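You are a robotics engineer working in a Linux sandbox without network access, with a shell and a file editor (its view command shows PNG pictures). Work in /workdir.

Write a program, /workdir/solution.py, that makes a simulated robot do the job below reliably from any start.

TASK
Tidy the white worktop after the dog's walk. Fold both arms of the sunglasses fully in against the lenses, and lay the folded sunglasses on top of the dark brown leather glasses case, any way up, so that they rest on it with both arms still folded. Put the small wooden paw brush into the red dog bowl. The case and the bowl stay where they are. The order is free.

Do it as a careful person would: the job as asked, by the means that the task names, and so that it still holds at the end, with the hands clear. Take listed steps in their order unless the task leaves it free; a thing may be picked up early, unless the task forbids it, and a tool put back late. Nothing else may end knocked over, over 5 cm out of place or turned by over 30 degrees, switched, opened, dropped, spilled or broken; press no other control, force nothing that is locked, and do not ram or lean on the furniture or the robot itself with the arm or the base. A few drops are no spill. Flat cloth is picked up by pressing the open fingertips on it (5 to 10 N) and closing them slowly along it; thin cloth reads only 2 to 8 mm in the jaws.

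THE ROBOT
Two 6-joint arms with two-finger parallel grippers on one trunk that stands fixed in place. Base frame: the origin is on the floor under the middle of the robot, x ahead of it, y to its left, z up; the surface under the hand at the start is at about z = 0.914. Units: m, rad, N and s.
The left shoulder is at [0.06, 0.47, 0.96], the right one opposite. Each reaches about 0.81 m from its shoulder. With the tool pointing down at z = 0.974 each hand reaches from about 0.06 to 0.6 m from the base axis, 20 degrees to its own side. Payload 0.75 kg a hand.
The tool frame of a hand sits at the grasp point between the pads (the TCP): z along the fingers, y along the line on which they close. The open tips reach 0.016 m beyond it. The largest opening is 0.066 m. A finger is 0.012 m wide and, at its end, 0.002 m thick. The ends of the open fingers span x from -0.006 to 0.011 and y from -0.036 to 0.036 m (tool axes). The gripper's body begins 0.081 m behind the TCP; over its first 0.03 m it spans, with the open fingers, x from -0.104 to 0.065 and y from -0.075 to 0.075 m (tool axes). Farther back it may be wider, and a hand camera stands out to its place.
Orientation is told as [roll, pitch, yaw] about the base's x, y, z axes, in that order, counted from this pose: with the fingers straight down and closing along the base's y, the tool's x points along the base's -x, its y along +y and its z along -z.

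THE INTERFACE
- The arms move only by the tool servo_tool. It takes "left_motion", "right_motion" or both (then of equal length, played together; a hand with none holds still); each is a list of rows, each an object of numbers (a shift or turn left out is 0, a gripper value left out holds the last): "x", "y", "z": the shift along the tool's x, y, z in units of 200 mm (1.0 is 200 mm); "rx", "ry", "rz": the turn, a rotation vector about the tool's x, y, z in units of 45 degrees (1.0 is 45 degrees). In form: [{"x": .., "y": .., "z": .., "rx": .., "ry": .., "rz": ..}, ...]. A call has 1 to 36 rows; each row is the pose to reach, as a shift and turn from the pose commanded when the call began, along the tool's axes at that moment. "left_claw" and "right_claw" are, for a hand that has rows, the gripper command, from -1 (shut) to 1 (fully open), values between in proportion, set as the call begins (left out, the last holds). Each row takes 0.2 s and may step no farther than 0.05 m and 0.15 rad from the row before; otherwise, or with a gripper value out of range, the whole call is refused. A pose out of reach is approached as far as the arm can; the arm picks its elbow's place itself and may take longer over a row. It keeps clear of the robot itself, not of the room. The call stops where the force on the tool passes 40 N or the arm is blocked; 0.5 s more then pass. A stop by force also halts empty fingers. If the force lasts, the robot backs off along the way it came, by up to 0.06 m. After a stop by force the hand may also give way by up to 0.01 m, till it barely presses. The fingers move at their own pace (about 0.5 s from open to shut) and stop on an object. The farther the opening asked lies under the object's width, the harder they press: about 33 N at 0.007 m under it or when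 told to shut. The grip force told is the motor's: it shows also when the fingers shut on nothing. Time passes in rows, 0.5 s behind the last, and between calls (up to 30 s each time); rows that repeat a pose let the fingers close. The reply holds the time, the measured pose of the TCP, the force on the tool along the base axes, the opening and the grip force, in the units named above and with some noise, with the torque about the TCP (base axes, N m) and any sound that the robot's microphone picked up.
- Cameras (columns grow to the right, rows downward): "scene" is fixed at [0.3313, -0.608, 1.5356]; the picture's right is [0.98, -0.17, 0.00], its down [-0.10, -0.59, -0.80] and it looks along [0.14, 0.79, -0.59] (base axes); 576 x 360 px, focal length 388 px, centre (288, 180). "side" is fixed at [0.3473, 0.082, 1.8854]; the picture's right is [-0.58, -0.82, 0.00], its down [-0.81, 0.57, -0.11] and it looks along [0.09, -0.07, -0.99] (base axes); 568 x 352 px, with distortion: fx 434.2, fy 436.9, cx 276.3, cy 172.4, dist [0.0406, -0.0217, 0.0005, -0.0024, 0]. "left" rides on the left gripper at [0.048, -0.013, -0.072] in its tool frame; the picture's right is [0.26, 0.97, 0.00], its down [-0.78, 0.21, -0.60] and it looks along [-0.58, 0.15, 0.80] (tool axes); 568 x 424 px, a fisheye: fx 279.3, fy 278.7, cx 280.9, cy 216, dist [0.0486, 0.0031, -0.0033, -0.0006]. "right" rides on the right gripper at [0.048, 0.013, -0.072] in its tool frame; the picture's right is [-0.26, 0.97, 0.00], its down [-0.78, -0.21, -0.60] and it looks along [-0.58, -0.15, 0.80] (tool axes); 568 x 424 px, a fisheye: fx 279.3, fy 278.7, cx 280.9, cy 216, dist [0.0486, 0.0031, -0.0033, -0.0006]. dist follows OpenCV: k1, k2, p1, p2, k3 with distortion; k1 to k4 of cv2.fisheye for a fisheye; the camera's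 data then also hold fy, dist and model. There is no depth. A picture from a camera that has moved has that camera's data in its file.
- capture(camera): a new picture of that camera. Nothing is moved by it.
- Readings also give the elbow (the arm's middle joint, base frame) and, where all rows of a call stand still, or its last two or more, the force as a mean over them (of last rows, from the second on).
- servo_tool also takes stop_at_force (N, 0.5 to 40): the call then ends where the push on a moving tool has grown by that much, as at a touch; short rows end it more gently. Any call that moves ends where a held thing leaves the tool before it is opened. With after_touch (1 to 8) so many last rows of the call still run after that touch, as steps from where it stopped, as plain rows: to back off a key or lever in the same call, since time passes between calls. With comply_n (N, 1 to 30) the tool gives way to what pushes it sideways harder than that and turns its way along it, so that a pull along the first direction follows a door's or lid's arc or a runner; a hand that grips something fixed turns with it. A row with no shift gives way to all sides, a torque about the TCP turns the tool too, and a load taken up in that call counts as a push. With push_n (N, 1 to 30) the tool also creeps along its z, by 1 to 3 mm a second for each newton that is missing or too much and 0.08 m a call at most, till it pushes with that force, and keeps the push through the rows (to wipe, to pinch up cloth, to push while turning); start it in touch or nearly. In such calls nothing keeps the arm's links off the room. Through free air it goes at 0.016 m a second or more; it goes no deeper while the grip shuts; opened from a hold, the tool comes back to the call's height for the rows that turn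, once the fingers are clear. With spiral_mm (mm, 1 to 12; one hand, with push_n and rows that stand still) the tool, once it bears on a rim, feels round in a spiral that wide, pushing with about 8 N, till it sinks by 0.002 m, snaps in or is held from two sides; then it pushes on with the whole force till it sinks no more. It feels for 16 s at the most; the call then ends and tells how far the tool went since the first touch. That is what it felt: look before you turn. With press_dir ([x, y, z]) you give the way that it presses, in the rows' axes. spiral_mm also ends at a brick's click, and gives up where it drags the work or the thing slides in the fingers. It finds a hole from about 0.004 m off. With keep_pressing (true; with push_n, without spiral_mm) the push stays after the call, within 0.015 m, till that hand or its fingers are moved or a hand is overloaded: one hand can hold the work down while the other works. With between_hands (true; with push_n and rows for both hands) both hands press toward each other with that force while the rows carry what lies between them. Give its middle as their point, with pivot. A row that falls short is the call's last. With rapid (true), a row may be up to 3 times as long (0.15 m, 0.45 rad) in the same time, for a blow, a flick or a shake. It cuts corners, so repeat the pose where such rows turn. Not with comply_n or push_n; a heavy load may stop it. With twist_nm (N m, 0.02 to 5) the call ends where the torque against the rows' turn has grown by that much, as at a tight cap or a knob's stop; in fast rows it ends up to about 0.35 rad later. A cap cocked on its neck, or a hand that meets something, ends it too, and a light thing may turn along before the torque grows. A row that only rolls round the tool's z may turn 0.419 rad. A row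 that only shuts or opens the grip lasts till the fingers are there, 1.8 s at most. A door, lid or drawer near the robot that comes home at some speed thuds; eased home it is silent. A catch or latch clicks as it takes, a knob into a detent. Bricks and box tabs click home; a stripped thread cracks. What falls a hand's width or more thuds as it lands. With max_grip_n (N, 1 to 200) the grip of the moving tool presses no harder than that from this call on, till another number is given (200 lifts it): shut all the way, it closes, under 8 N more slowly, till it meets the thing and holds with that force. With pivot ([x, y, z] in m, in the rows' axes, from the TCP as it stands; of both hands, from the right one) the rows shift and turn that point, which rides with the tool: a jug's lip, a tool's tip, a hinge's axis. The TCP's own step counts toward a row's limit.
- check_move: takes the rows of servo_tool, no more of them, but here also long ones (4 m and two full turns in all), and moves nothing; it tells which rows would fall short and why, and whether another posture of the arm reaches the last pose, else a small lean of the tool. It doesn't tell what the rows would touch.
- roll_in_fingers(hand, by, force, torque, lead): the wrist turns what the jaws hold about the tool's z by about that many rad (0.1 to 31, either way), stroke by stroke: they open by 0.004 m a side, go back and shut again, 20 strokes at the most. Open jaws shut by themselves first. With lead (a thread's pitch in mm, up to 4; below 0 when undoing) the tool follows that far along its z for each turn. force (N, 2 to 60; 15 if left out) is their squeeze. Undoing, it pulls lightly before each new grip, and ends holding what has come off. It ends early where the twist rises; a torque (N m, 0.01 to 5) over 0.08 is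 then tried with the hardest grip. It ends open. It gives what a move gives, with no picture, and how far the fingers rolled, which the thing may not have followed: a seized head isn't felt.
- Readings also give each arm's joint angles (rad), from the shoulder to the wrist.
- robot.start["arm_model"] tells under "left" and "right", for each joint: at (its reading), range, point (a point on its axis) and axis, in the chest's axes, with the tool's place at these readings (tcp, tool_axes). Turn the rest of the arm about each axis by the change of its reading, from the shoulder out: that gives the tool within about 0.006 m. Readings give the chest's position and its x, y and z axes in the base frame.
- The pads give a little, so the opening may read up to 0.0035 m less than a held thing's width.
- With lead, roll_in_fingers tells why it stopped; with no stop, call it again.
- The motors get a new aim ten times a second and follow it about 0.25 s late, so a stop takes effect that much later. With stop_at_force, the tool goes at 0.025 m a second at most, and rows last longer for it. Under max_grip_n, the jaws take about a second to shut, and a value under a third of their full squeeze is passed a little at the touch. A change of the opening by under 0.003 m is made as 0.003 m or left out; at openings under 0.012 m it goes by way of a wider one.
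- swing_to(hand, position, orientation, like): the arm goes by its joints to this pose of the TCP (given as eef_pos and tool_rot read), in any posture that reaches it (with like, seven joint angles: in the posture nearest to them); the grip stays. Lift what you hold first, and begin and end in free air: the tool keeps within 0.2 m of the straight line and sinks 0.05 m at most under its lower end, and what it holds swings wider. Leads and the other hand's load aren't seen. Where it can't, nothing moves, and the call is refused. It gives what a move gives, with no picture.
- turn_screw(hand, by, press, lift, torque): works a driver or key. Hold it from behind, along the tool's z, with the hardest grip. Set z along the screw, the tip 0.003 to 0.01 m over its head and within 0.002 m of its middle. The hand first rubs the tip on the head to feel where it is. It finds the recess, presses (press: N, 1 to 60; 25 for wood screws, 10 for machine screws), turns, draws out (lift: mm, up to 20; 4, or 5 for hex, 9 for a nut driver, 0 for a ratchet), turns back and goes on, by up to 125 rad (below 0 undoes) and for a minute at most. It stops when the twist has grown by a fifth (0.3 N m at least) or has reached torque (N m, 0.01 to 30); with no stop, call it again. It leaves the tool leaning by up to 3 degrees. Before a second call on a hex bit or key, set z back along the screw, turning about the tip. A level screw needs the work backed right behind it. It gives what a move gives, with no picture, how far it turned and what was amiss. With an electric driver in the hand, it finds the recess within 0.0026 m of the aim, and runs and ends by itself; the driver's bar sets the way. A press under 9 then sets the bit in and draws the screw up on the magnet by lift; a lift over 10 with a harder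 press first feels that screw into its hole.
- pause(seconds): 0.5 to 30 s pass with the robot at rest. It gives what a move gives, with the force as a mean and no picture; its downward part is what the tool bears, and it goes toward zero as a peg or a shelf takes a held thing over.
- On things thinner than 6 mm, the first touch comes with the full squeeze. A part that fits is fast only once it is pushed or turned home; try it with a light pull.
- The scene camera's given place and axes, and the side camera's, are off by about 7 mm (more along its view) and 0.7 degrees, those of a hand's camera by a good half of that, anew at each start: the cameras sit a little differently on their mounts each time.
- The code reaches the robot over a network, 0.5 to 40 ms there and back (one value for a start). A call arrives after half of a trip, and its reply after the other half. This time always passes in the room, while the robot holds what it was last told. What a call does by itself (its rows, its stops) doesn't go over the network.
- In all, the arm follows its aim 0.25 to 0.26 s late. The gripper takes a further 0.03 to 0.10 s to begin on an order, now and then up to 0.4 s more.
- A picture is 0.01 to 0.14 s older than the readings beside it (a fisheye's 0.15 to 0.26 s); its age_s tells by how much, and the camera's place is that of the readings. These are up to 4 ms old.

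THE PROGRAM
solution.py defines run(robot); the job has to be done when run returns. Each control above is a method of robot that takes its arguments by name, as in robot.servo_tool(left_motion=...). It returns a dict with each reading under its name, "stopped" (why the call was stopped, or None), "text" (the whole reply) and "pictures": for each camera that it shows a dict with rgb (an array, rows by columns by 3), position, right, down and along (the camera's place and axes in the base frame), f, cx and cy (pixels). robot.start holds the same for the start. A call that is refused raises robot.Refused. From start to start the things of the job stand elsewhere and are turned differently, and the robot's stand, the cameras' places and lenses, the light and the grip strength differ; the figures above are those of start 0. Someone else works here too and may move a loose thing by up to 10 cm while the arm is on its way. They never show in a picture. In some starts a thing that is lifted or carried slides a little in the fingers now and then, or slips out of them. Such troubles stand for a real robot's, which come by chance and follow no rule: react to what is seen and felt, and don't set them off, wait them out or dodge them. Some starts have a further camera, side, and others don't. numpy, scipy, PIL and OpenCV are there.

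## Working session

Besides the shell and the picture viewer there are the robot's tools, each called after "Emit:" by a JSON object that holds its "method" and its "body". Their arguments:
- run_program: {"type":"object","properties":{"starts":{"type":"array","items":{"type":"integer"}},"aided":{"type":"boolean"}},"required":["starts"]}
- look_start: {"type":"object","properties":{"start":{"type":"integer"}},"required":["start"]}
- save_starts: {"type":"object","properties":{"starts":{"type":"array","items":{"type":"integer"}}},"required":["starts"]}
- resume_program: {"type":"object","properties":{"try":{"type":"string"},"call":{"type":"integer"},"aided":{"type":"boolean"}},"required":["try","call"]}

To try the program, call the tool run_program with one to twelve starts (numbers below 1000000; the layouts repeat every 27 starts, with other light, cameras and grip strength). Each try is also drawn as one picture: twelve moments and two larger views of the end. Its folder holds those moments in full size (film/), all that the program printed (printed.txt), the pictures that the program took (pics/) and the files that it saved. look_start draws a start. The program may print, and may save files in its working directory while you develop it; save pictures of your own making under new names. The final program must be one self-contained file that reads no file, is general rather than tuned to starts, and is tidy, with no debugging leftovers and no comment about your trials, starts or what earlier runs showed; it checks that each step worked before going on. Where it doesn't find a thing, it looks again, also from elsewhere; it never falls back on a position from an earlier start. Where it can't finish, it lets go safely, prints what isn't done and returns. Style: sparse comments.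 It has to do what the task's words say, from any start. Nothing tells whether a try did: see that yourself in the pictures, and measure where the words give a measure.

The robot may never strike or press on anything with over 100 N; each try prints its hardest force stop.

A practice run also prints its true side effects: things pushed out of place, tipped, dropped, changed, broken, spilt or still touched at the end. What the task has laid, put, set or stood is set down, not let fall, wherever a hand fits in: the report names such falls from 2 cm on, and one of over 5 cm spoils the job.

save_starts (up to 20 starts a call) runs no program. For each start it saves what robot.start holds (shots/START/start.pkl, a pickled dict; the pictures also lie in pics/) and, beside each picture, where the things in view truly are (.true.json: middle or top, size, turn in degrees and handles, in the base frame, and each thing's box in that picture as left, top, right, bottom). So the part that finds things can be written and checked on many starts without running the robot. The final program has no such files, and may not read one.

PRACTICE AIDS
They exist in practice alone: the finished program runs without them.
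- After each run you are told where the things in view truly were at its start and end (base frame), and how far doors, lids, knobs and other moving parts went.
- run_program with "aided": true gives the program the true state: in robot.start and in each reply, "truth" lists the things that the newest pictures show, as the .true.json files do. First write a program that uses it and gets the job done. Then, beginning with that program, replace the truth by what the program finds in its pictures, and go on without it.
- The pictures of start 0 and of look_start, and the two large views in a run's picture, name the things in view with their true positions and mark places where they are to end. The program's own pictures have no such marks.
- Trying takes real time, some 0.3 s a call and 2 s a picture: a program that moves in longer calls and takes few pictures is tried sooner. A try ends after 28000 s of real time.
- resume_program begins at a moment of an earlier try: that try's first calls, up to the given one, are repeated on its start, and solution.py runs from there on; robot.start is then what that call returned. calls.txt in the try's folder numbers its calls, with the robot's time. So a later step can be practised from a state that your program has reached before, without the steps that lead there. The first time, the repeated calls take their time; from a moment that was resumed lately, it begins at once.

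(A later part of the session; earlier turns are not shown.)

```bash
cd /workdir && cat src/3_things.py
```

```text
class Pose:
    """Where a thing lies, how far its hinges are turned, and how well a picture bears that out."""

    def __init__(self, p, R, folds=()):
        self.p, self.R, self.folds = np.array(p, float), np.array(R, float), np.array(folds, float)
        self.seen = self.support = self.contrast = self.wires = 0.0
        self.information = np.zeros((6, 6))

    def outer(self, points):
        return np.asarray(points) @ self.R.T + self.p

    def inner(self, points):
        return (points - self.p) @ self.R

    @property
    def yaw(self):
        return np.arctan2(self.R[1, 0], self.R[0, 0])

    @property
    def good(self):
        return self.seen > 0.4 and self.support > 0.9 - 0.25 * self.seen and self.contrast > 0.55

    @property
    def score(self):
        return (self.support + self.contrast + self.wires) * min(1.0, 0.4 + self.seen)


class Thing:
    """A convex thing of one colour that is found by its outline."""

    name = cue = cloud = low = high = None
    level = 0.3
    rests = ((np.eye(3), 0.0),)
    yaws = np.radians(np.arange(0, 180, 15))

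    def __init__(self):
        self.pose = None

    def distance(self, points):
        return box_distance(self.pose.inner(points), self.low, self.high)

    def footprint(self, x, y):
        return np.maximum(abs(x) - self.high[0], abs(y) - self.high[1])

    def outline(self, eye):
        return silhouette(self.cloud, eye)

    def matches(self, picture, pose, reach):
        """Slopes, offsets and validity of the outline's matches in the picture."""
        points, ways = self.outline(pose.inner(picture.p))
        points = pose.outer(points)
        pixels, normals = picture.normals(points, ways @ pose.R.T)
        offset, strength = picture.seek(self.cue, pixels, normals, reach)
        shown = picture.shows(pixels)
        scale = picture.focal[0] / np.linalg.norm(points - picture.p, axis=1)
        pose.seen = shown.mean()
        if shown.any():
            pose.support = ((strength > 0.08) & (abs(offset) < 1.2 + 0.0006 * scale))[shown].mean()
            aside = normals * np.maximum(0.007 * scale, 3)[:, None]
            inside, outside = (sample(picture.cues[self.cue], pixels + k * aside) > self.level for k in (-0.7, 1.3))
            pose.contrast = inside[shown].mean() - (outside & picture.shows(pixels + 1.3 * aside))[shown].mean()
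        slopes = picture.slopes(points, normals, rigid_motions(points - pose.p))
        return np.pad(slopes, ((0, 0), (0, len(pose.folds)))), offset, strength > 0.1

    def fit(self, picture, guess, slack=0.015, tilt=0.05, matches=None):
        matches = matches or self.matches
        pose = Pose(guess.p, guess.R, guess.folds)
        prior = np.r_[0.03, 0.03, 0.003 + 0.15 * tilt, tilt, tilt, 0.3, np.full(len(pose.folds), 0.1)] ** -2.0
        first = np.clip(slack * picture.focal[0] / np.linalg.norm(pose.p - picture.p), 3, 30)
        for reach in np.r_[np.geomspace(first, 3, 6), 3, 3].round():
            slopes, offset, valid = matches(picture, pose, reach)
            if valid.sum() < 6:
                pose.support = 0.0
                return pose
            weighted = slopes * (valid / (1 + (2.5 * offset / reach) ** 2) ** 2)[:, None]
            normal = weighted.T @ slopes
            gone = np.r_[pose.p - guess.p, turn_of(pose.R @ guess.R.T), pose.folds - guess.folds]
            stiff = prior * (reach / 3) ** 2
            step = np.linalg.solve(normal + np.diag(stiff), weighted.T @ offset - stiff * gone)
            pose.p, pose.R, pose.folds = pose.p + step[:3], turn(step[3:6]) @ pose.R, pose.folds + step[6:]
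        hinges = np.linalg.inv(normal[6:, 6:] + np.diag(prior[6:]))
        pose.information = normal[:6, :6] - normal[:6, 6:] @ hinges @ normal[6:, :6]
        return pose

    def guesses(self, middle, yaw):
        for rest, height in self.rests:
            R = about(2, yaw) @ rest
            aside = R @ (np.add(self.low, self.high) / 2)
            yield Pose(np.r_[middle - aside[:2], TABLE + height], R)

    def search(self, picture):
        """Fits at the places where the view from above looks most like the thing, the best first."""
        cue, shown = picture.from_above(self.cue, self.cloud[:, 2].mean())
        layers = np.dstack([shown & (cue > self.level), shown]).astype(np.float32)
        n = int((np.hypot(*self.high[:2]) + 0.02) / CELL)
        x, y = np.mgrid[-n:n + 1, -n:n + 1] * CELL
        scores = []
        for yaw in self.yaws:
            gap = self.footprint(x * np.cos(yaw) + y * np.sin(yaw), y * np.cos(yaw) - x * np.sin(yaw))
            inside, ring = (cv2.filter2D(layers, -1, np.float32(m / m.sum()), borderType=cv2.BORDER_CONSTANT)
                            for m in (gap < -0.002, (gap > 0.005) & (gap < 0.02)))
            scores.append(inside[..., 0] / (0.8 * inside[..., 1] + 0.2) - ring[..., 0] / (ring[..., 1] + 0.01))
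        best, which = np.max(scores, 0), np.argmax(scores, 0)
        found = []
        for _ in range(3):
            cell = np.unravel_index(best.argmax(), best.shape)
            if best[cell] < 0.35:
                break
            found += [self.fit(picture, guess) for guess in self.guesses(GRID[cell], self.yaws[which[cell]])]
            best[np.linalg.norm(GRID - GRID[cell], axis=-1) < 0.04] = 0
        return sorted((pose for pose in found if pose.good), key=lambda pose: -pose.score)


ROUND = np.linspace(0, 2 * np.pi, 24, endpoint=False)


class Case(Thing):
    name, cue, level = "glasses case", "dark", 0.27
    low, high = (-0.08, -0.038, 0.0), (0.08, 0.038, 0.034)
    rests = ((np.eye(3), 0.0), (about(2, np.pi), 0.0))
    cloud = np.array([[x, width * np.cos(a), 18.2 + height * np.sign(np.sin(a)) * (1 - abs(np.cos(a)) ** 4.2)]
                      for x, width, height in ((-78.8, 36.5, 13.8), (-45, 37.8, 16.1), (-10, 38, 15.5), (25, 37.2, 13.4),
                                               (55, 35, 9.7), (73, 30.6, 5.3), (81.7, 21.9, 0.5))
                      for a in ROUND]) / 1000


class Brush(Thing):
    name, cue = "paw brush", "tan"
    low, high = (-0.0475, -0.018, 0.0), (0.0475, 0.018, 0.035)
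    rests = ((np.eye(3), 0.0), (about(0, np.pi), 0.035), (about(0, np.pi / 2), 0.018), (about(0, -np.pi / 2), 0.018))
    cloud = np.array([[34.4 * np.sign(np.cos(a)) + radius * np.cos(a), 5.3 * np.sign(np.sin(a)) + radius * np.sin(a), z]
                      for z, radius in ((15.4, 8), (16.8, 11.2), (20, 12.6), (32.5, 12.6), (34.6, 11.7), (35.5, 9.6))
                      for a in ROUND + np.pi / 24]) / 1000


class Bowl(Thing):
    name, cue = "dog bowl", "red"
    low, high = (-0.095, -0.095, 0.0), (0.095, 0.095, 0.056)
    floor = 0.01
    yaws = (0.0,)
    cloud = np.array([[radius * np.cos(a), radius * np.sin(a), z] for radius, z in ((91.5, 9.8), (75.1, 55.7))
                      for a in np.r_[ROUND, ROUND + np.pi / 24]]) / 1000

    def footprint(self, x, y):
        return np.hypot(x, y) - 0.088

    def distance(self, points):
        rel = points - self.pose.p
        radius, z = np.hypot(rel[..., 0], rel[..., 1]), rel[..., 2]
        depth = np.clip(self.high[2] - z, 0, None)
        wall = 0.93 * (abs(radius - 0.073) - 0.003 - 0.37 * depth)
        above = z - self.high[2]
        return np.minimum(np.where(above > 0, np.hypot(np.maximum(wall, 0), above), wall),
                          np.maximum(z - self.floor, radius - 0.08))


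class Glasses(Thing):
    """Axes: x from the brow to the cheek, y along the front, z the way that the open arms point."""

    name, cue, level = "sunglasses", "dark", 0.27
    low, high = (-0.029, -0.075, 0.0), (0.037, 0.075, 0.025)
    sides = (1, -1)
    lens, radius = np.array([0.0004, 0.0395, 0.0062]), 0.0282
    hinge, hinge_axis = np.array([-0.0075, 0.073, 0.010]), unit(np.array([1.0, 0.0, -0.02]))
    arm = np.array([[-7.7, 72.8, 12], [-4.2, 72.6, 60], [-1.7, 72.1, 100], [9, 68.5, 120], [35, 63.3, 143]]) / 1000
    arm_shares = [evenly(n) for n in (8, 7, 4, 6)]
    arm_widths = np.repeat([0.002, 0.0035], [15, 10])
    rim = radius * np.c_[np.cos(ROUND), -np.sin(ROUND), -0.042 * np.cos(ROUND)]
    cloud = np.vstack([rim + lens, rim + lens * [1, -1, 1]])
    rim_ways = np.tile(unit(np.roll(rim, -1, 0) - np.roll(rim, 1, 0)), (2, 1))

    def footprint(self, x, y):
        return np.hypot(x, abs(y) - self.lens[1]) - self.radius

    def outline(self, eye):
        return self.cloud, self.rim_ways * np.sign(eye[2])

    def guesses(self, middle, yaw):
        return [Pose(np.r_[middle, TABLE], about(2, yaw + half), (0, 0)) for half in (0, np.pi)]

    def arm_points(self, side, fold):
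        hinge = self.hinge * [1, side, 1]
        corners = (self.arm * [1, side, 1] - hinge) @ turn(side * fold * self.hinge_axis).T + hinge
        return along_segments(corners, self.arm_shares)

    def distance(self, points, sides=sides):
        local = self.pose.inner(points)
        gaps = [box_distance(local, self.low, (0.029, 0.075, 0.01))]
        for side, fold in zip(self.sides, self.pose.folds):
            if side in sides:
                rel = (local * [1, side, 1] - self.hinge) @ about(0, fold)
                gaps += [box_distance(rel, (-0.002, -0.002, 0), (0.008, 0.002, 0.095)),
                         box_distance(rel, (0.004, -0.012, 0.09), (0.045, 0.002, 0.136))]
        return np.min(gaps, 0)

    def seek_wire(self, picture, pose, points, ways, widths, reach):
        """A wire shows dark before the worktop and light before a lens or the case."""
        points = pose.outer(points)
        pixels, normals = picture.normals(points, ways @ pose.R.T)
        widths = widths * picture.focal[0] / np.linalg.norm(points - picture.p, axis=1)
        aside = normals * (widths / 2 + 2)[:, None]
        shaded = np.minimum(*(sample(picture.cues["dark"], pixels + k * aside) for k in (-1, 1))) > 0.33
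        light, dark = (picture.seek(cue, pixels, normals, reach, widths) for cue in ("gold", "wire"))
        offset, strength = np.where(shaded, light, dark)
        return points, normals, offset, strength, picture.shows(pixels)

    def arm_evidence(self, picture, pose, side, folds, reach=3):
        """For each fold angle, the share of the arm that shows there, and the share that could."""
        points, ways = (np.vstack(part) for part in zip(*(self.arm_points(side, fold) for fold in folds)))
        widths = np.tile(self.arm_widths, len(folds))
        offset, strength, shown = (a.reshape(len(folds), -1) for a in
                                   self.seek_wire(picture, pose, points, ways, widths, reach)[2:])
        hit = (strength > 0.035) & (abs(offset) < reach - 0.6)
        steady = hit[:, 1:] & hit[:, :-1] & (abs(np.diff(offset)) < 0.8)
        return (steady * (1 - 0.05 * abs(offset[:, 1:]))).mean(1), shown.mean(1)

    def matches_with_arms(self, picture, pose, reach):
        parts = [self.matches(picture, pose, reach)]
        for k, side in enumerate(self.sides):
            points, normals, offset, strength, _ = self.seek_wire(
                picture, pose, *self.arm_points(side, pose.folds[k]), self.arm_widths, reach)
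            motions = np.concatenate([rigid_motions(points - pose.p), np.zeros((2,) + points.shape)])
            motions[6 + k] = np.cross(side * pose.R @ self.hinge_axis, points - pose.outer(self.hinge * [1, side, 1]))
            parts.append((picture.slopes(points, normals, motions), offset, strength > 0.04))
        return [np.concatenate(part) for part in zip(*parts)]

    def fit(self, picture, guess, slack=0.015, tilt=0.05, matches=None):
        pose = super().fit(picture, guess, slack, tilt)
        pose.arms_seen = np.zeros(2)
        if not pose.good:
            return pose
        folds = np.radians(np.arange(-2, 91, 1.0))
        for k, side in enumerate(self.sides):
            evidence = self.arm_evidence(picture, pose, side, folds, 4)[0]
            evidence *= 1 + 0.3 * (abs(folds - guess.folds[k]) < 0.1)
            pose.folds[k] = folds[evidence.argmax()] if evidence.max() > 0.2 else guess.folds[k]
        pose = super().fit(picture, pose, 0.003, tilt, self.matches_with_arms)
        pose.arms_seen = np.array([self.arm_evidence(picture, pose, side, [fold], 2)[0][0]
                                   for side, fold in zip(self.sides, pose.folds)])
        pose.folds = np.where(pose.arms_seen > 0.2, pose.folds, guess.folds)
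        pose.wires = pose.arms_seen.mean()
        return pose
```

```bash
cd /workdir && cat dev/lib0.py dev/data.py dev/mont.py dev/t_search.py; cat solution.py
```

```text
import numpy as np, pickle, os, time
from scipy.spatial.transform import Rotation as Rot
R0=np.diag([-1.,1,-1])
def rpy2R(r): return Rot.from_euler('xyz',r).as_matrix()@R0
def R2rpy(R): return Rot.from_matrix(R@R0).as_euler('xyz')
def rv(R): return Rot.from_matrix(R).as_rotvec()
def rm(v): return Rot.from_rotvec(v).as_matrix()
class Bot:
    def __init__(s,robot):
        s.r=robot; s.last=robot.start; s.log=[('start',None,robot.start)]
        s.cmd={h:s.pose(h) for h in('left','right')}
    def pose(s,h): return np.array(s.last[h+'_eef_pos'],float),rpy2R(s.last[h+'_tool_rot'])
    def call(s,name,**k):
        t=time.time()
        r=getattr(s.r,name)(**k)
        s.log.append((name,{'cmd':dict(s.cmd)},r))
        if 'left_eef_pos' in r: s.last=r
        if r.get('stopped'): print('STOPPED',r['stopped'])
        return r
    def rows(s,h,way,step=0.03,turn=0.12):
        p0,Q0=s.cmd[h]; p,Q=p0,Q0; out=[]
        for pt,Qt in way:
            w=rv(Q.T@Qt); n=max(1,int(np.ceil(max(np.linalg.norm(pt-p)/step,np.linalg.norm(w)/turn))))
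            for i in range(1,n+1):
                out.append((p+(pt-p)*i/n,Q@rm(w*i/n)))
            p,Q=np.array(pt),Qt
        return out
    def enc(s,h,poses):
        p0,Q0=s.cmd[h]; rows=[]
        for p,Q in poses:
            d=Q0.T@(p-p0)/0.2; w=rv(Q0.T@Q)/(np.pi/4)
            rows.append(dict(zip(('x','y','z','rx','ry','rz'),map(float,[*d,*w]))))
        return rows
    def go(s,h,way,claw=None,step=0.03,turn=0.12,**k):
        poses=s.rows(h,[(np.array(p,float),Q) for p,Q in way],step,turn)
        while poses:
            part,poses=poses[:36],poses[36:]
            a={h+'_motion':s.enc(h,part)}
            if claw is not None: a[h+'_claw']=claw
            s.cmd[h]=part[-1]
            r=s.call('servo_tool',**a,**k)
            if r['stopped']:
                s.cmd[h]=s.pose(h); break
        return r
    def show(s,h,tag=''):
        p,Q=s.pose(h); c,C=s.cmd[h]
        print(tag,h,'t',s.last['time_s'],'p',p.round(4),'lag mm',((p-c)*1000).round(1),'deg',np.degrees(rv(Q@C.T)).round(1),'F',s.last[h+'_contact_force'],'w',s.last[h+'_grip_width'],s.last[h+'_grip_force'])
    def save(s): pickle.dump(s.log,open('log.pkl','wb'))
def glasses(r):
    T={t['name']:t for t in r.get('truth',[])} if not isinstance(r.get('truth'),dict) else {t['name']:t for t in r['truth']['things']}
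    return T
def Rx(a): return rm([a,0,0])
def Ry(a): return rm([0,a,0])
def Rz(a): return rm([0,0,a])
RT=np.array([[0,0,1.],[0,1,0],[-1,0,0]])
SG={'right':1,'left':-1}
def shoulder(h): return np.array([0.06,-0.47*SG[h],0.96])
L1,A1,L2,L3=np.hypot(.3,.06),np.arctan2(.06,.3),0.3,0.2
def fk(h,q):
    A=Rz(q[0]); e=shoulder(h)+A@Ry(q[1]+A1)@[0,0,L1]
    B=A@Ry(q[1]+q[2]-np.pi/2); w=e+B[:,0]*L2
    C=B@Rx(q[3])@Ry(q[4])@Rx(q[5])
    return w+C[:,0]*L3,C@RT
def joints(h,r):
    q=np.array(r[h+'_joint angles'])[[0,1,3,4,5,6]]; s=SG[h]
    return q*[s,1,1,s,1,s]
def ik(h,p,Q):
    w=np.asarray(p)-Q[:,2]*L3-shoulder(h); f=np.arctan2(w[1],w[0]); r=np.hypot(w[0],w[1]); d=np.linalg.norm(w)
    c=(d*d-L1*L1-L2*L2)/(2*L1*L2)
    if c>1: return None
    g=np.arccos(c); q2=np.arctan2(r,w[2])-np.arctan2(L2*np.sin(g),L1+L2*np.cos(g))-A1; q3=g+A1
    M=(Rz(f)@Ry(q2+q3-np.pi/2)).T@Q@RT.T
    q5=np.arccos(np.clip(M[0,0],-1,1)); q4=np.arctan2(M[1,0],-M[2,0]); q6=np.arctan2(M[0,1],M[0,2])
    return np.array([f,q2,q3,q4,q5,q6])
def state(r):
    T=glasses(r); g=T.get('pair of sunglasses',{})
    return ' '.join(f"{n[0].upper()} {T[n]['now']} {T[n]['pivot']}" for n in('left sunglasses arm','right sunglasses arm') if n in T)+f" G {g.get('centre')} {g.get('yaw')} {g.get('tilt')}"
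import pickle, json, glob, numpy as np
def start(s):
    d=pickle.load(open(f'/workdir/shots/{s}/start.pkl','rb'))
    T={}
    for f in glob.glob(f'/workdir/shots/{s}/pics/*.true.json'):
        for t in json.load(open(f))['things']: T[t['name']]=t
    return d,T
def gpose(T):
    l=np.array(T['left sunglasses arm']['pivot']);r=np.array(T['right sunglasses arm']['pivot'])
    a=np.arctan2(*(l-r)[[1,0]])-np.pi/2
    u=np.array([np.cos(a),np.sin(a),0])
    o=((l+r)/2+0.0075*u+np.array(T['pair of sunglasses']['centre']))/2; o[2]=0.914
    return o,a
def views(folder):
    L=pickle.load(open(f'/workdir/runs/{folder}/log.pkl','rb')); last=L[0][2]; out=[]
    for n,c,r in L[1:]:
        if 'left_eef_pos' in r: last=r
        if n=='capture':
            for k,p in r['pictures'].items(): out.append((k,p,last,{t['name']:t for t in r.get('truth',[])}))
    return out,{t['name']:t for t in L[0][2].get('truth',[])}
import sys, numpy as np
from PIL import Image, ImageDraw
def mont(files,out,cols,labels=None,scale=1.0):
    ims=[Image.open(f).convert('RGB') if isinstance(f,str) else Image.fromarray(f) for f in files]
    ims=[i.resize((int(i.width*scale),int(i.height*scale)),Image.LANCZOS) for i in ims]
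    w=max(i.width for i in ims);h=max(i.height for i in ims)
    rows=(len(ims)+cols-1)//cols
    M=Image.new('RGB',(w*cols,h*rows))
    for k,i in enumerate(ims):
        M.paste(i,((k%cols)*w,(k//cols)*h))
        if labels: ImageDraw.Draw(M).text(((k%cols)*w+4,(k//cols)*h+4),str(labels[k]),fill=(255,255,0))
    M.save(out)
import sys,time;sys.path.insert(0,'dev')
from main import *
from data import *
N={Glasses:'pair of sunglasses',Case:'leather glasses case',Brush:'paw brush',Bowl:'dog food bowl'}
t0=time.time();cnt={}
for s in range(int(sys.argv[1]),int(sys.argv[2])):
    d,T=start(s)
    for c in('scene','side'):
        pic=Picture(d['pictures'][c])
        for K in N:
            F=K().search(pic);t=T[N[K]];key=(c,K.__name__);cnt.setdefault(key,[0,0,0])
            if not F: cnt[key][1]+=1;continue
            f=F[0];e=np.linalg.norm(f.p[:2]-t['centre'][:2]);dy=(np.degrees(f.yaw)-t['yaw']-(90 if K is Glasses else 0)+180)%360-180
            if e>0.05 or (K is Glasses and abs(dy)>10): cnt[key][2]+=1;print(s,c,K.__name__,f.p.round(2),round(dy),np.round([f.seen,f.support,f.contrast,f.wires],2),np.degrees(f.folds).round())
            else: cnt[key][0]+=1
print(cnt,time.time()-t0)
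import sys, os, time
sys.path.insert(0,'/workdir/dev')
from lib0 import *
from data import gpose
BODY=np.array([[x,y,z] for x in(-0.104,-0.05,0,0.065) for y in(-0.075,0,0.075) for z in(-0.07,-0.12)]+[[0,y,z] for y in(-0.04,0,0.04) for z in(0.016,-0.03)])
def run(robot):
    b=Bot(robot); T=glasses(robot.start)
    rng=np.random.default_rng(int(abs(robot.start['left_eef_pos'][0])*1e4))
    N=['pair of sunglasses','leather glasses case','paw brush','dog food bowl']
    P=[np.array(T[n]['centre']) for n in N]
    def clear(p,Q):
        X=p+BODY@Q.T
        near=(abs(X[:,0]-P[0][0]-0.01)<0.07)&(abs(X[:,1]-P[0][1])<0.13)
        return np.all(X[:,2]>np.where(near,1.10,1.005)) and X[:,0].max()<P[0][0]+0.13
    home={h:np.array([0.3*SG[h],-0.3,1.45,0,1.7,0.3*SG[h]]) for h in SG}
    for h in SG:
        p,Q=fk(h,home[h])
        b.call('swing_to',hand=h,position=list(map(float,p)),orientation=list(map(float,R2rpy(Q)))); b.cmd[h]=(p,Q)
    for c in robot.start['pictures']:
        if c not in SG: b.call('capture',camera=c)
    for h in SG:
        for claw in (1,0,-1):
            b.go(h,[b.cmd[h]]*4,claw=claw); b.call('pause',seconds=0.5); b.call('capture',camera=h)
        q=home[h]; s=SG[h]
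        for i in range(22):
            tgt=P[([0,0,0,1,0,2] if h=='right' else [0,1,2,3,2,1])[i%6]]
            for tries in range(20000):
                az=np.arctan2(*(tgt-shoulder(h))[[1,0]])+rng.normal()*0.6
                Q=Rz(az)@Ry(-rng.uniform(-0.15,0.9))@Rx(rng.normal()*0.25)@R0
                if rng.random()<0.2: Q=Q@Rz(rng.normal()*1.2)
                d=np.array([-0.048,-0.013*s,0.09])+rng.normal(size=3)*0.012+[0.012,0,0]; d/=np.linalg.norm(d)
                p=tgt-Q@(np.array([0.048,0.013*s,-0.072])+d*rng.uniform(0.17,0.26+tries*1e-4))
                t=ik(h,p,Q)
                if t is None or not(t[2]>0.35 and 0.4<t[4]<2.1 and abs(t[3])<1.2 and abs(t[5])<2.6 and t[1]>-0.6): continue
                if not clear(p,Q): continue
                way=[fk(h,q+(t-q)*k) for k in np.linspace(0,1,13)[1:]]
                if all(clear(*w) for w in way): break
            else: continue
            r=b.go(h,way,claw=1); q=t
            if [k for k in r if 'reach' in k] or r['stopped']: print(r['text']); b.save(); return
            b.call('pause',seconds=0.5); b.call('capture',camera=h)
        p,Q=b.cmd[h]; up=q.copy(); up[1]-=0.35
        b.go(h,[fk(h,q+(up-q)*k) for k in np.linspace(0,1,5)[1:]]+[fk(h,up+(home[h]-up)*k) for k in np.linspace(0,1,13)[1:]])
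    b.save()
```

```bash
cd /workdir && cat dev/ba1.py dev/fing1.py dev/err2.py dev/lag.py; cat dev/vis.py
```

```text
import sys,pickle;sys.path.insert(0,'dev')
from lib0 import *
from cam import *
from data import *
from vis import *
from mont import mont
FV=np.array([[18.3,22.5,-34.4],[7.9,.4,17],[7.9,.2,16.9],[-1.9,0,16.3],[-26.6,6.7,-52.4]])*1e-3
def fpts(w):
    P=[];T=[]
    for s in(-1,1):
        W=(FV+[0,w,0])*[1,s,1]
        for a,b,t in((0,1,np.linspace(.15,.93,14)),(2,3,np.linspace(.25,.75,5)),(3,4,np.linspace(.06,.9,14))):
            if w<0.012 and a: continue
            P.append(W[a]+t[:,None]*(W[b]-W[a]));T.append(np.tile(-s*(W[b]-W[a]),(len(t),1)))
    return np.vstack(P),unit(np.vstack(T))
PARTS=[np.vstack([FV,[[.019,.0045,-.038],[-.03,.007,-.058]]]),np.array([[x,y,z] for x in(-.02,.019) for y,z in((.0045,-.036),(.027,-.037),(.032,-.046),(.029,-.057),(.026,-.075),(.004,-.075))])]
def fmask(c,w):
    m=np.ones((424,568),np.uint8)
    for s in(-1,1):
        for P in PARTS:
            W=(P+[0,w,0])*[1,s,1];X=(W-c.p)@c.R;i=cv2.convexHull((X[:,:2]/X[:,2:]).astype(np.float32),returnPoints=False)[:,0]
            t=np.linspace(0,1,8)[:,None];L=np.vstack([W[a]*(1-t)+W[b]*t for a,b in zip(i,np.roll(i,-1))])
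            cv2.fillPoly(m,[c.proj(L).round().astype(np.int32)],0)
    y,x=np.mgrid[:424,:568];m[np.hypot(x-281,y-216)>318]=0
    return cv2.erode(m,np.ones((9,9)),borderValue=0).astype(np.float32)
A=np.linspace(0,2*np.pi,24,endpoint=False)
def se(a,e): return np.sign(np.cos(a))*abs(np.cos(a))**e,np.sign(np.sin(a))*abs(np.sin(a))**e
def case(t):
    xs=[t[0],-.045,-.01,.025,.055,.073,t[1]];P=[]
    c=np.cos(A)
    for x,w,h in zip(xs,t[2:9],t[9:16]): P.append(np.c_[x+0*A,w*c,t[16]+h*np.sign(np.sin(A))*(1-abs(c)**(t[17]*100))])
    return np.vstack(P)
def brush(t):
    a,b,z0,z1,r,c0,c1=t;P=[]
    for z,k in((z0,c0),(z0+c0*.3,c0*.3),(z0+c0,0),(z1-c1,0),(z1-c1*.3,c1*.3),(z1,c1)):
        B=A+np.pi/24;P.append(np.c_[np.sign(np.cos(B))*(a-r)+(r-k)*np.cos(B),np.sign(np.sin(B))*(b-r)+(r-k)*np.sin(B),z+0*A])
    return np.vstack(P)
def bowl(t):
    B=np.linspace(0,2*np.pi,48,endpoint=False)
    return np.vstack([np.c_[r*(1+t[4]*10)*np.cos(B),r*(1-t[4]*10)*np.sin(B),z+0*B] for r,z in(t[:2],t[2:4])])
def lens(t):
    P=[];T=[]
    for s in(-1,1):
        f=lambda A:np.c_[t[0]+t[1]*np.cos(A)+t[2]*np.sin(A)+t[8]*np.cos(2*A),s*(t[3]+t[4]*np.sin(A)+t[9]*np.cos(2*A)),t[5]+t[6]*np.cos(A)+t[7]*np.sin(A)]
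        P.append(f(A));T.append(-s*(f(A+.01)-f(A-.01)))
    return np.vstack(P),unit(np.vstack(T))
def arm(t): return np.array([[t[0],t[1],.012],[t[2],t[3],.06],[t[4],t[5],.10],[t[6],t[7],.12],[t[8],t[9],.145]])
def arms(t):
    P=[];T=[];Wd=[]
    for s in(-1,1):
        W=arm(t)*[1,s,1]
        for a,n in enumerate((8,7,4,6)):
            k=(np.arange(n)+.5)/n;P.append(W[a]+k[:,None]*(W[a+1]-W[a]));T.append(np.tile(W[a+1]-W[a],(n,1)));Wd+=[.002 if a<2 else .0035]*n
    return np.vstack(P),unit(np.vstack(T)),np.array(Wd)
S={'case':[case,'leather glasses case','dark',[-.079,.079,.036,.037,.037,.037,.034,.031,.022,.014,.016,.016,.015,.011,.006,.001,.0165,.03]],
'brush':[brush,'paw brush','tan',[.0475,.017,.013,.034,.009,.002,.004]],
'bowl':[bowl,'dog food bowl','red',[.09,.007,.074,.054,0]],
'lens':[lens,None,'dark',[0,.025,0,.04,.028,.004,0,0,0,0]],
'arms':[arms,None,'wire',[-.0075,.073,-.006,.071,-.005,.069,.004,.066,.026,.06]]}
for k in S: S[k][3]=np.array(S[k][3]);S[k].append(S[k][3].copy())
def hullw(P,eye,n=48):
    d=unit(P.mean(0)-eye);a=unit(np.cross([0.3,1,0.1],d));b=np.cross(d,a);X=P-eye
    q=np.c_[X@a,X@b]/(X@d)[:,None];i=cv2.convexHull(q.astype(np.float32),returnPoints=False)[:,0];j=np.roll(i,-1)
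    L=np.linalg.norm(q[j]-q[i],axis=1);cs=np.r_[0,np.cumsum(L)];t=(np.arange(n)+.5)/n*cs[-1];k=np.searchsorted(cs,t)-1
    return i[k],j[k],((t-cs[k])/L[k])[:,None]
VW=[]
for s in(0,5,8,10,19,24):
    V,T=views(f'007_start{s}')
    for h in SG:
        G=[]
        for k,p,l,_ in V:
            if k!=h: continue
            c=Cam(p);f=features(c);c.img={k:(np.clip(f[k]+.2,0,1.25)*200).astype(np.uint8) for k in('dark','tan','red','wire')};c.tp=np.array(l[h+'_eef_pos']);c.Q=rpy2R(l[h+'_tool_rot']);c.w=l[h+'_grip_width']/2;c.s=s;c.h=h;c.q=joints(h,l);c.F=np.r_[l[h+'_contact_force'],l[h+'_torque']]
            c.rp,c.rR=c.p,c.R;c.obj={}
            for k in S:
                o,a=gpose(T) if S[k][1] is None else (np.r_[T[S[k][1]]['centre'][:2],.914],np.radians(T[S[k][1]]['yaw']))
                c.obj[k]=(o,Rz(a))
            G.append(c)
        PP=np.array([c.Q.T@(c.p-c.tp) for c in G]);p0=PP.mean(0);R0m=ortho(sum(c.Q.T@c.R for c in G));x=np.zeros(6)
        for reach in(25,20,12,8,4,3,3):
            H=np.diag(np.array([.003,.003,.005,.004,.004,.004])**-2);g=-H@x
            for c in G[:8]:
                def sp(x): c.p=p0+x[:3];c.R=rm(x[3:])@R0m
                sp(x);P,Tn=fpts(c.w);uv,nr=normals(c,P,Tn);off,st,vis=seek(c.img['dark']/np.float32(200),np.ones((424,568),np.float32),uv,nr,reach)
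                def f(d): sp(x+d);return ((c.proj(P)-uv)*nr).sum(1)
                J=np.array([f(e*1e-5)/1e-5 for e in np.eye(6)]).T;w=vis*(st>.15)/(1+(off/(reach/4))**2)*4;H=H+J.T@(J*w[:,None]);g+=J.T@(w*off)
            x+=np.linalg.solve(H,g)
        print(s,h,(x*1e3).round(1),(p0*1e3).round(1),(PP.std(0)*1e3).round(2))
        M={}
        for c in G:
            c.p=c.mp=p0+x[:3];c.R=c.mR=rm(x[3:])@R0m
            if round(c.w,3) not in M: M[round(c.w,3)]=fmask(c,c.w)
            c.free=M[round(c.w,3)];c.Q=c.rR@R0m.T;c.tp=c.rp-c.Q@p0;c.x=np.zeros(6)
        VW+=G[:1]+G[3:]
def sp(c,x): Q=rm(x[3:])@c.Q;c.p=c.tp+x[:3]+Q@c.mp;c.R=Q@c.mR
off0=np.cumsum([0]+[len(S[k][3]) for k in S]);NS=off0[-1]
PV=np.array([.01]*3+[.05]*3)**-2
for it,reach in enumerate((25,20,14,10,7,5,4,3,3,3)):
    HS=np.eye(NS)/.004**2;gS=-HS@np.concatenate([S[k][3]-S[k][4] for k in S]);E={k:[] for k in S}
    for c in VW:
        H=np.zeros((NS+6,NS+6));g=np.zeros(NS+6);c.draw=[]
        for n,k in enumerate(S):
            fn,_,feat,t,_=S[k];o,G=c.obj[k];sp(c,c.x);wd=None
            if unit(o-c.p)@c.R[:,2]<0.35: continue
            if k in('lens','arms'):
                gen=lambda t:fn(t)[0];r=fn(t);Tn=r[1]
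                if k=='arms': wd=r[2]*280/np.linalg.norm(r[0]@G.T+o-c.p,axis=1)
            else:
                P=fn(t);i,j,u=hullw(P,(c.p-o)@G);Tn=unit(P[j]-P[i])
                def gen(t): P=fn(t);return P[i]*(1-u)+P[j]*u
            P=gen(t)@G.T+o;uv,nr=normals(c,P,Tn@G.T);off,st,vis=seek(c.img[feat]/np.float32(200),c.free,uv,nr,reach,wd)
            w=vis*(st>(.05 if k=='arms' else .12))/(1+(off/(reach/3))**2)**2
            if not w.any(): continue
            J=[((c.proj(gen(t+e*1e-5)@G.T+o)-uv)*nr).sum(1)/1e-5 if it>1 else 0*w for e in np.eye(len(t))]
            for e in np.eye(6): sp(c,c.x+e*1e-5);J.append(((c.proj(P)-uv)*nr).sum(1)/1e-5)
            J=np.array(J).T;idx=np.r_[off0[n]:off0[n+1],NS:NS+6];H[np.ix_(idx,idx)]+=J.T@(J*w[:,None]);g[idx]+=J.T@(w*off);E[k]+=list(off[w>0]);c.draw.append((uv,w>0))
        c.H=H[NS:,NS:]+np.diag(PV);c.g=g[NS:]-PV*c.x;c.B=H[:NS,NS:];K=c.B@np.linalg.inv(c.H)
        HS+=H[:NS,:NS]-K@c.B.T;gS+=g[:NS]-K@c.g
    d=np.linalg.solve(HS,gS)
    for n,k in enumerate(S): S[k][3]=S[k][3]+d[off0[n]:off0[n+1]]
    for c in VW: c.x=c.x+np.linalg.solve(c.H,c.g-c.B.T@d)
    print(it,{k:(len(e),float(np.median(np.abs(e)).round(2))) for k,e in E.items()})
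for k in S: print(k,(S[k][3]*1e3).round(1))
pickle.dump([{k:getattr(c,k) for k in('s','h','q','tp','Q','x','H','F')} for c in VW],open('dev/poses.pkl','wb'))
ims=[]
for c in VW[3::47]:
    im=c.rgb.copy()
    for uv,ok in c.draw:
        for p,k in zip(uv,ok): cv2.circle(im,(int(round(p[0])),int(round(p[1]))),1,(0,255,0) if k else (0,0,255),-1)
    ims.append(im)
mont(ims,'dev/a.png',3)
import sys,pickle;sys.path.insert(0,'dev')
from lib0 import *
from cam import *
from data import *
from vis import *
from mont import mont
groups=[]
def mk(pic,r,h):
    c=Cam(pic);f=features(c);Q=rpy2R(r[h+'_tool_rot']);c.p0=Q.T@(c.p-r[h+'_eef_pos']);c.R0=Q.T@c.R;c.img=f['dark'];c.w=r[h+'_grip_width']/2;return c
for s in range(40):
    d,T=start(s)
    for h in SG:
        g=[mk(d['pictures'][h],d,h)]
        if s in(0,5,8,10,19,24): g=[mk(p,l,h) for k,p,l,_ in views(f'007_start{s}')[0] if k==h][:6]
        groups.append(g)
V=np.array([[14.7,22.5,-35.4],[4.2,0,16],[4.2,-0.1,16],[-4.2,-1,14.5],[-28.2,5.8,-52.5]])*1e-3;V0=V.copy()
def pts(V,w):
    P=[];T=[]
    for s in(-1,1):
        W=(V+[0,w,0])*[1,s,1]
        for a,b,t in((0,1,np.linspace(.15,.93,14)),(2,3,np.linspace(.25,.75,5)),(3,4,np.linspace(.06,.9,14))):
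            if w<0.012 and a: continue
            P.append(W[a]+t[:,None]*(W[b]-W[a]));T.append(np.tile(-s*(W[b]-W[a]),(len(t),1)))
    return np.vstack(P),unit(np.vstack(T))
X=np.zeros((len(groups),6));free=np.ones((424,568),np.float32)
def setp(c,x): c.p=c.p0+x[:3];c.R=rm(x[3:])@c.R0
for it,reach in enumerate((20,20,12,8,4,3,3,3,3)):
    n=15+6*len(groups);H=np.zeros((n,n));g=np.zeros(n);E=[]
    for k,G in enumerate(groups):
        idx=np.r_[:15,15+6*k:21+6*k]
        for c in G:
            setp(c,X[k]);uv,nr=normals(c,*pts(V,c.w));off,st,vis=seek(c.img,free,uv,nr,reach)
            def f(d):
                setp(c,X[k]+d[15:]);return ((c.proj(pts(V+d[:15].reshape(5,3),c.w)[0])-uv)*nr).sum(1)
            J=np.array([f(e*1e-5)/1e-5 for e in np.eye(21)]).T
            w=vis*(st>0.15)/(1+(off/(reach/4))**2)/0.5**2
            H[np.ix_(idx,idx)]+=J.T@(J*w[:,None]);g[idx]+=J.T@(w*off);E+=list(off[w>0])
    pr=np.r_[np.full(15,0.004),np.tile([.0025]*3+[.004]*3,len(groups))]**-2.
    d=np.linalg.solve(H+np.diag(pr),g-pr*np.r_[(V-V0).ravel(),X.ravel()]);V=V+d[:15].reshape(5,3);X+=d[15:].reshape(-1,6)
    print(it,len(E),np.median(np.abs(E)).round(2))
print((V*1e3).round(2));print((X[::2].mean(0)*1e3).round(1),(X[1::2].mean(0)*1e3).round(1),(X.std(0)*1e3).round(1),(abs(X).max(0)*1e3).round(1))
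print([c.w for c in groups[0]])
import sys;sys.path.insert(0,'dev')
from err import *
def sk(v): return np.array([[0,-v[2],v[1]],[v[2],0,-v[0]],[-v[1],v[0],0]])
Z=np.zeros((3,3));I=np.eye(3)
B={'j':lambda d:(d['J'],.04),'bt':lambda d:(np.r_[I,Z],.01),'tt':lambda d:(np.r_[d['Q'],Z],.01),'tr':lambda d:(np.r_[Z,d['Q']],.04),'br':lambda d:(np.r_[-sk(d['tp']-[.45,0,1]),I],.04),'wr':lambda d:(np.r_[Z,I],.04),'jr':lambda d:(np.r_[np.zeros((3,6)),d['J'][3:]],.04)}
for M in (['j'],['j','bt'],['j','tt'],['jr','bt'],['bt','wr','tr'],['j','bt','tt'],['j','bt','tt','tr'],['j','bt','tt','tr','br']):
    R=[];P=[];chi=[]
    for k in keys:
        G=[d for d in D if (d['s'],d['h'])==k]
        A=[np.hstack([B[m](d)[0] for m in M]) for d in G];pr=np.concatenate([np.full(B[m](G[0])[0].shape[1],B[m](G[0])[1]) for m in M])**-2
        W=[np.linalg.inv(d['C']*.5+np.diag([.0005]*3+[.002]*3)**2) for d in G];w=np.ones(len(G))
        for _ in range(5):
            x=np.linalg.solve(np.diag(pr)+sum(u*a.T@V@a for a,V,u in zip(A,W,w)),sum(u*a.T@V@d['x'] for a,V,d,u in zip(A,W,G,w)))
            r=[d['x']-a@x for a,d in zip(A,G)];c=np.array([e@V@e for e,V in zip(r,W)]);w=1/(1+c/15)
        R+=r;P.append(x);chi+=list(c)
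    print(M,(1.48*np.median(np.abs(R),0)*1e3).round(1),np.median(chi).round(1),'\n   mean',(np.mean(P,0)*1e3).round().astype(int),'sd',(np.std(P,0)*1e3).round().astype(int))
print((np.median([d['sd'] for d in D],0)*1e3).round(1))
import sys,pickle;sys.path.insert(0,'dev')
from lib0 import *
from scipy.optimize import least_squares
def feats(q,j):
    B=Ry(q[1]+q[2]-np.pi/2);C=B@Rx(q[3])@Ry(q[4]); t=C[:,0]; g=np.array([0,0,-1.]); m=np.cross(t,g)
    return {0:[],1:[np.sin(q[1]+A1),B[0,0],t[0]],2:[B[0,0],t[0]],3:[m@B[:,0]],4:[m@C[:,1]],5:[]}[j]
for src in ('pose','joints'):
  D=[]
  for s in (0,4,10):
    L=pickle.load(open(f'runs/005_start{s}/log.pkl','rb'))
    for h in SG:
        C=np.array([ik(h,*l[1]['cmd'][h]) for l in L[2:]])
        M=np.array([ik(h,l[2][h+'_eef_pos'],rpy2R(l[2][h+'_tool_rot'])) if src=='pose' else joints(h,l[2]) for l in L[2:]])
        P=np.array([l[0]=='pause' for l in L[2:]])
        D.append((C,M,P))
  print(src,'pause drift rms',np.sqrt(np.mean(np.vstack([np.diff(M,axis=0)[P[1:]] for C,M,P in D])**2,0)).round(4))
  for j in range(6):
    F=[np.array([feats(q,j) for q in C]).reshape(len(C),-1) for C,M,P in D]; n=F[0].shape[1]
    def res(x,split=False):
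        out=[]
        for (C,M,P),f in zip(D,F):
            sag=f@x[2:]; band=x[0]+x[1]*abs(sag); y=M[0,j]; o=[]
            for i in range(len(C)):
                y=np.clip(y,C[i,j]+sag[i]-band[i],C[i,j]+sag[i]+band[i]); o.append(M[i,j]-y)
            out.append(np.array(o)*1e3)
        return out if split else np.concatenate(out)
    r=least_squares(res,np.r_[0.005,0,np.ones(n)*0.005],loss='soft_l1',f_scale=3)
    print(j+1,r.x.round(4),'rms',[round(o.std(),1) for o in res(r.x,1)],'mean',[round(o.mean(),1) for o in res(r.x,1)])
import numpy as np, cv2
def unit(v): return v/(np.linalg.norm(v,axis=-1,keepdims=True)+1e-12)
def sample(img,uv):
    uv=np.asarray(uv,np.float32); sh=uv.shape[:-1]; m=uv.reshape(sh[0],-1,2)
    return cv2.remap(img,m[...,0],m[...,1],cv2.INTER_LINEAR,borderMode=cv2.BORDER_CONSTANT).reshape(sh+img.shape[2:])
def features(cam):
    rgb=cam.rgb.astype(np.float32)
    h,w=rgb.shape[:2]
    g=np.stack(np.meshgrid(np.arange(2,w,4),np.arange(2,h,4)),-1)
    d=cam.ray(g); X=cam.on(g,0.914); c=rgb[2::4,2::4]
    on=(d[...,2]<0)&(X[...,0]>0.3)&(X[...,0]<0.7)&(abs(X[...,1])<0.45)
    c=c[on] if on.sum()>200 else c.reshape(-1,3)
    m=c.min(1); c=c[(m>=np.percentile(m,75))&(m<=np.percentile(m,95))]
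    n=rgb/np.median(c,0)
    r,g,b=cv2.split(cv2.GaussianBlur(n,(0,0),0.7))
    lum=(r+g+b)/3
    return {'dark':1-np.sqrt(np.minimum(np.maximum(r,lum),0.9)/0.9),'tan':np.clip(np.minimum(g-b,2*(r-g)+0.1)/(lum+0.3)*2.2,0,1),'red':np.clip((r-1.4*np.maximum(g,b))/(r+0.3)*2,0,1),'wire':1-np.sqrt(np.minimum((g+b)/2,1.2)),'n':n}
def seek(img,free,uv,nrm,reach,width=None):
    pad=3 if width is None else 7
    t=np.arange(-reach-pad,reach+pad+0.01,0.5)
    tan=nrm[:,::-1]*[-1,1]
    g=uv[:,None]+t[None,:,None]*nrm[:,None]
    pr=sum(sample(img,g+k*tan[:,None]) for k in(-1,0,1))/3
    i=np.arange(2*pad,len(t)-2*pad)
    if width is None:
        resp=(pr[:,i-2]+pr[:,i-3]-pr[:,i+2]-pr[:,i+3])/2
    else:
        k=np.clip(np.round(width+3),3,2*pad).astype(int)[:,None]; rows=np.arange(len(uv))[:,None]; j=k//3
        mid=(pr[rows,i-j]+pr[:,i]+pr[rows,i+j])/3; a,b=pr[rows,i-k],pr[rows,i+k]
        resp=mid-(a+b)/2-0.25*abs(a-b)
    best=np.argmax(resp*(1-0.3*(t[i]/reach)**2),1).clip(1,len(i)-2); rows=np.arange(len(uv))
    a,b,c=(resp[rows,best+k] for k in(-1,0,1))
    off=t[i][best]+0.5*np.clip((a-c)/(2*np.minimum(a+c-2*b,-1e-6)),-1,1)
    hit=uv+off[:,None]*nrm
    vis=(sample(free,uv[:,None])[:,0]>0.99)&(sample(free,hit[:,None])[:,0]>0.99)
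    return off,b,vis
def normals(cam,P,T):
    uv=cam.proj(P); d=unit(cam.proj(P+1e-4*T)-uv); return uv,d[:,::-1]*[1,-1]
```

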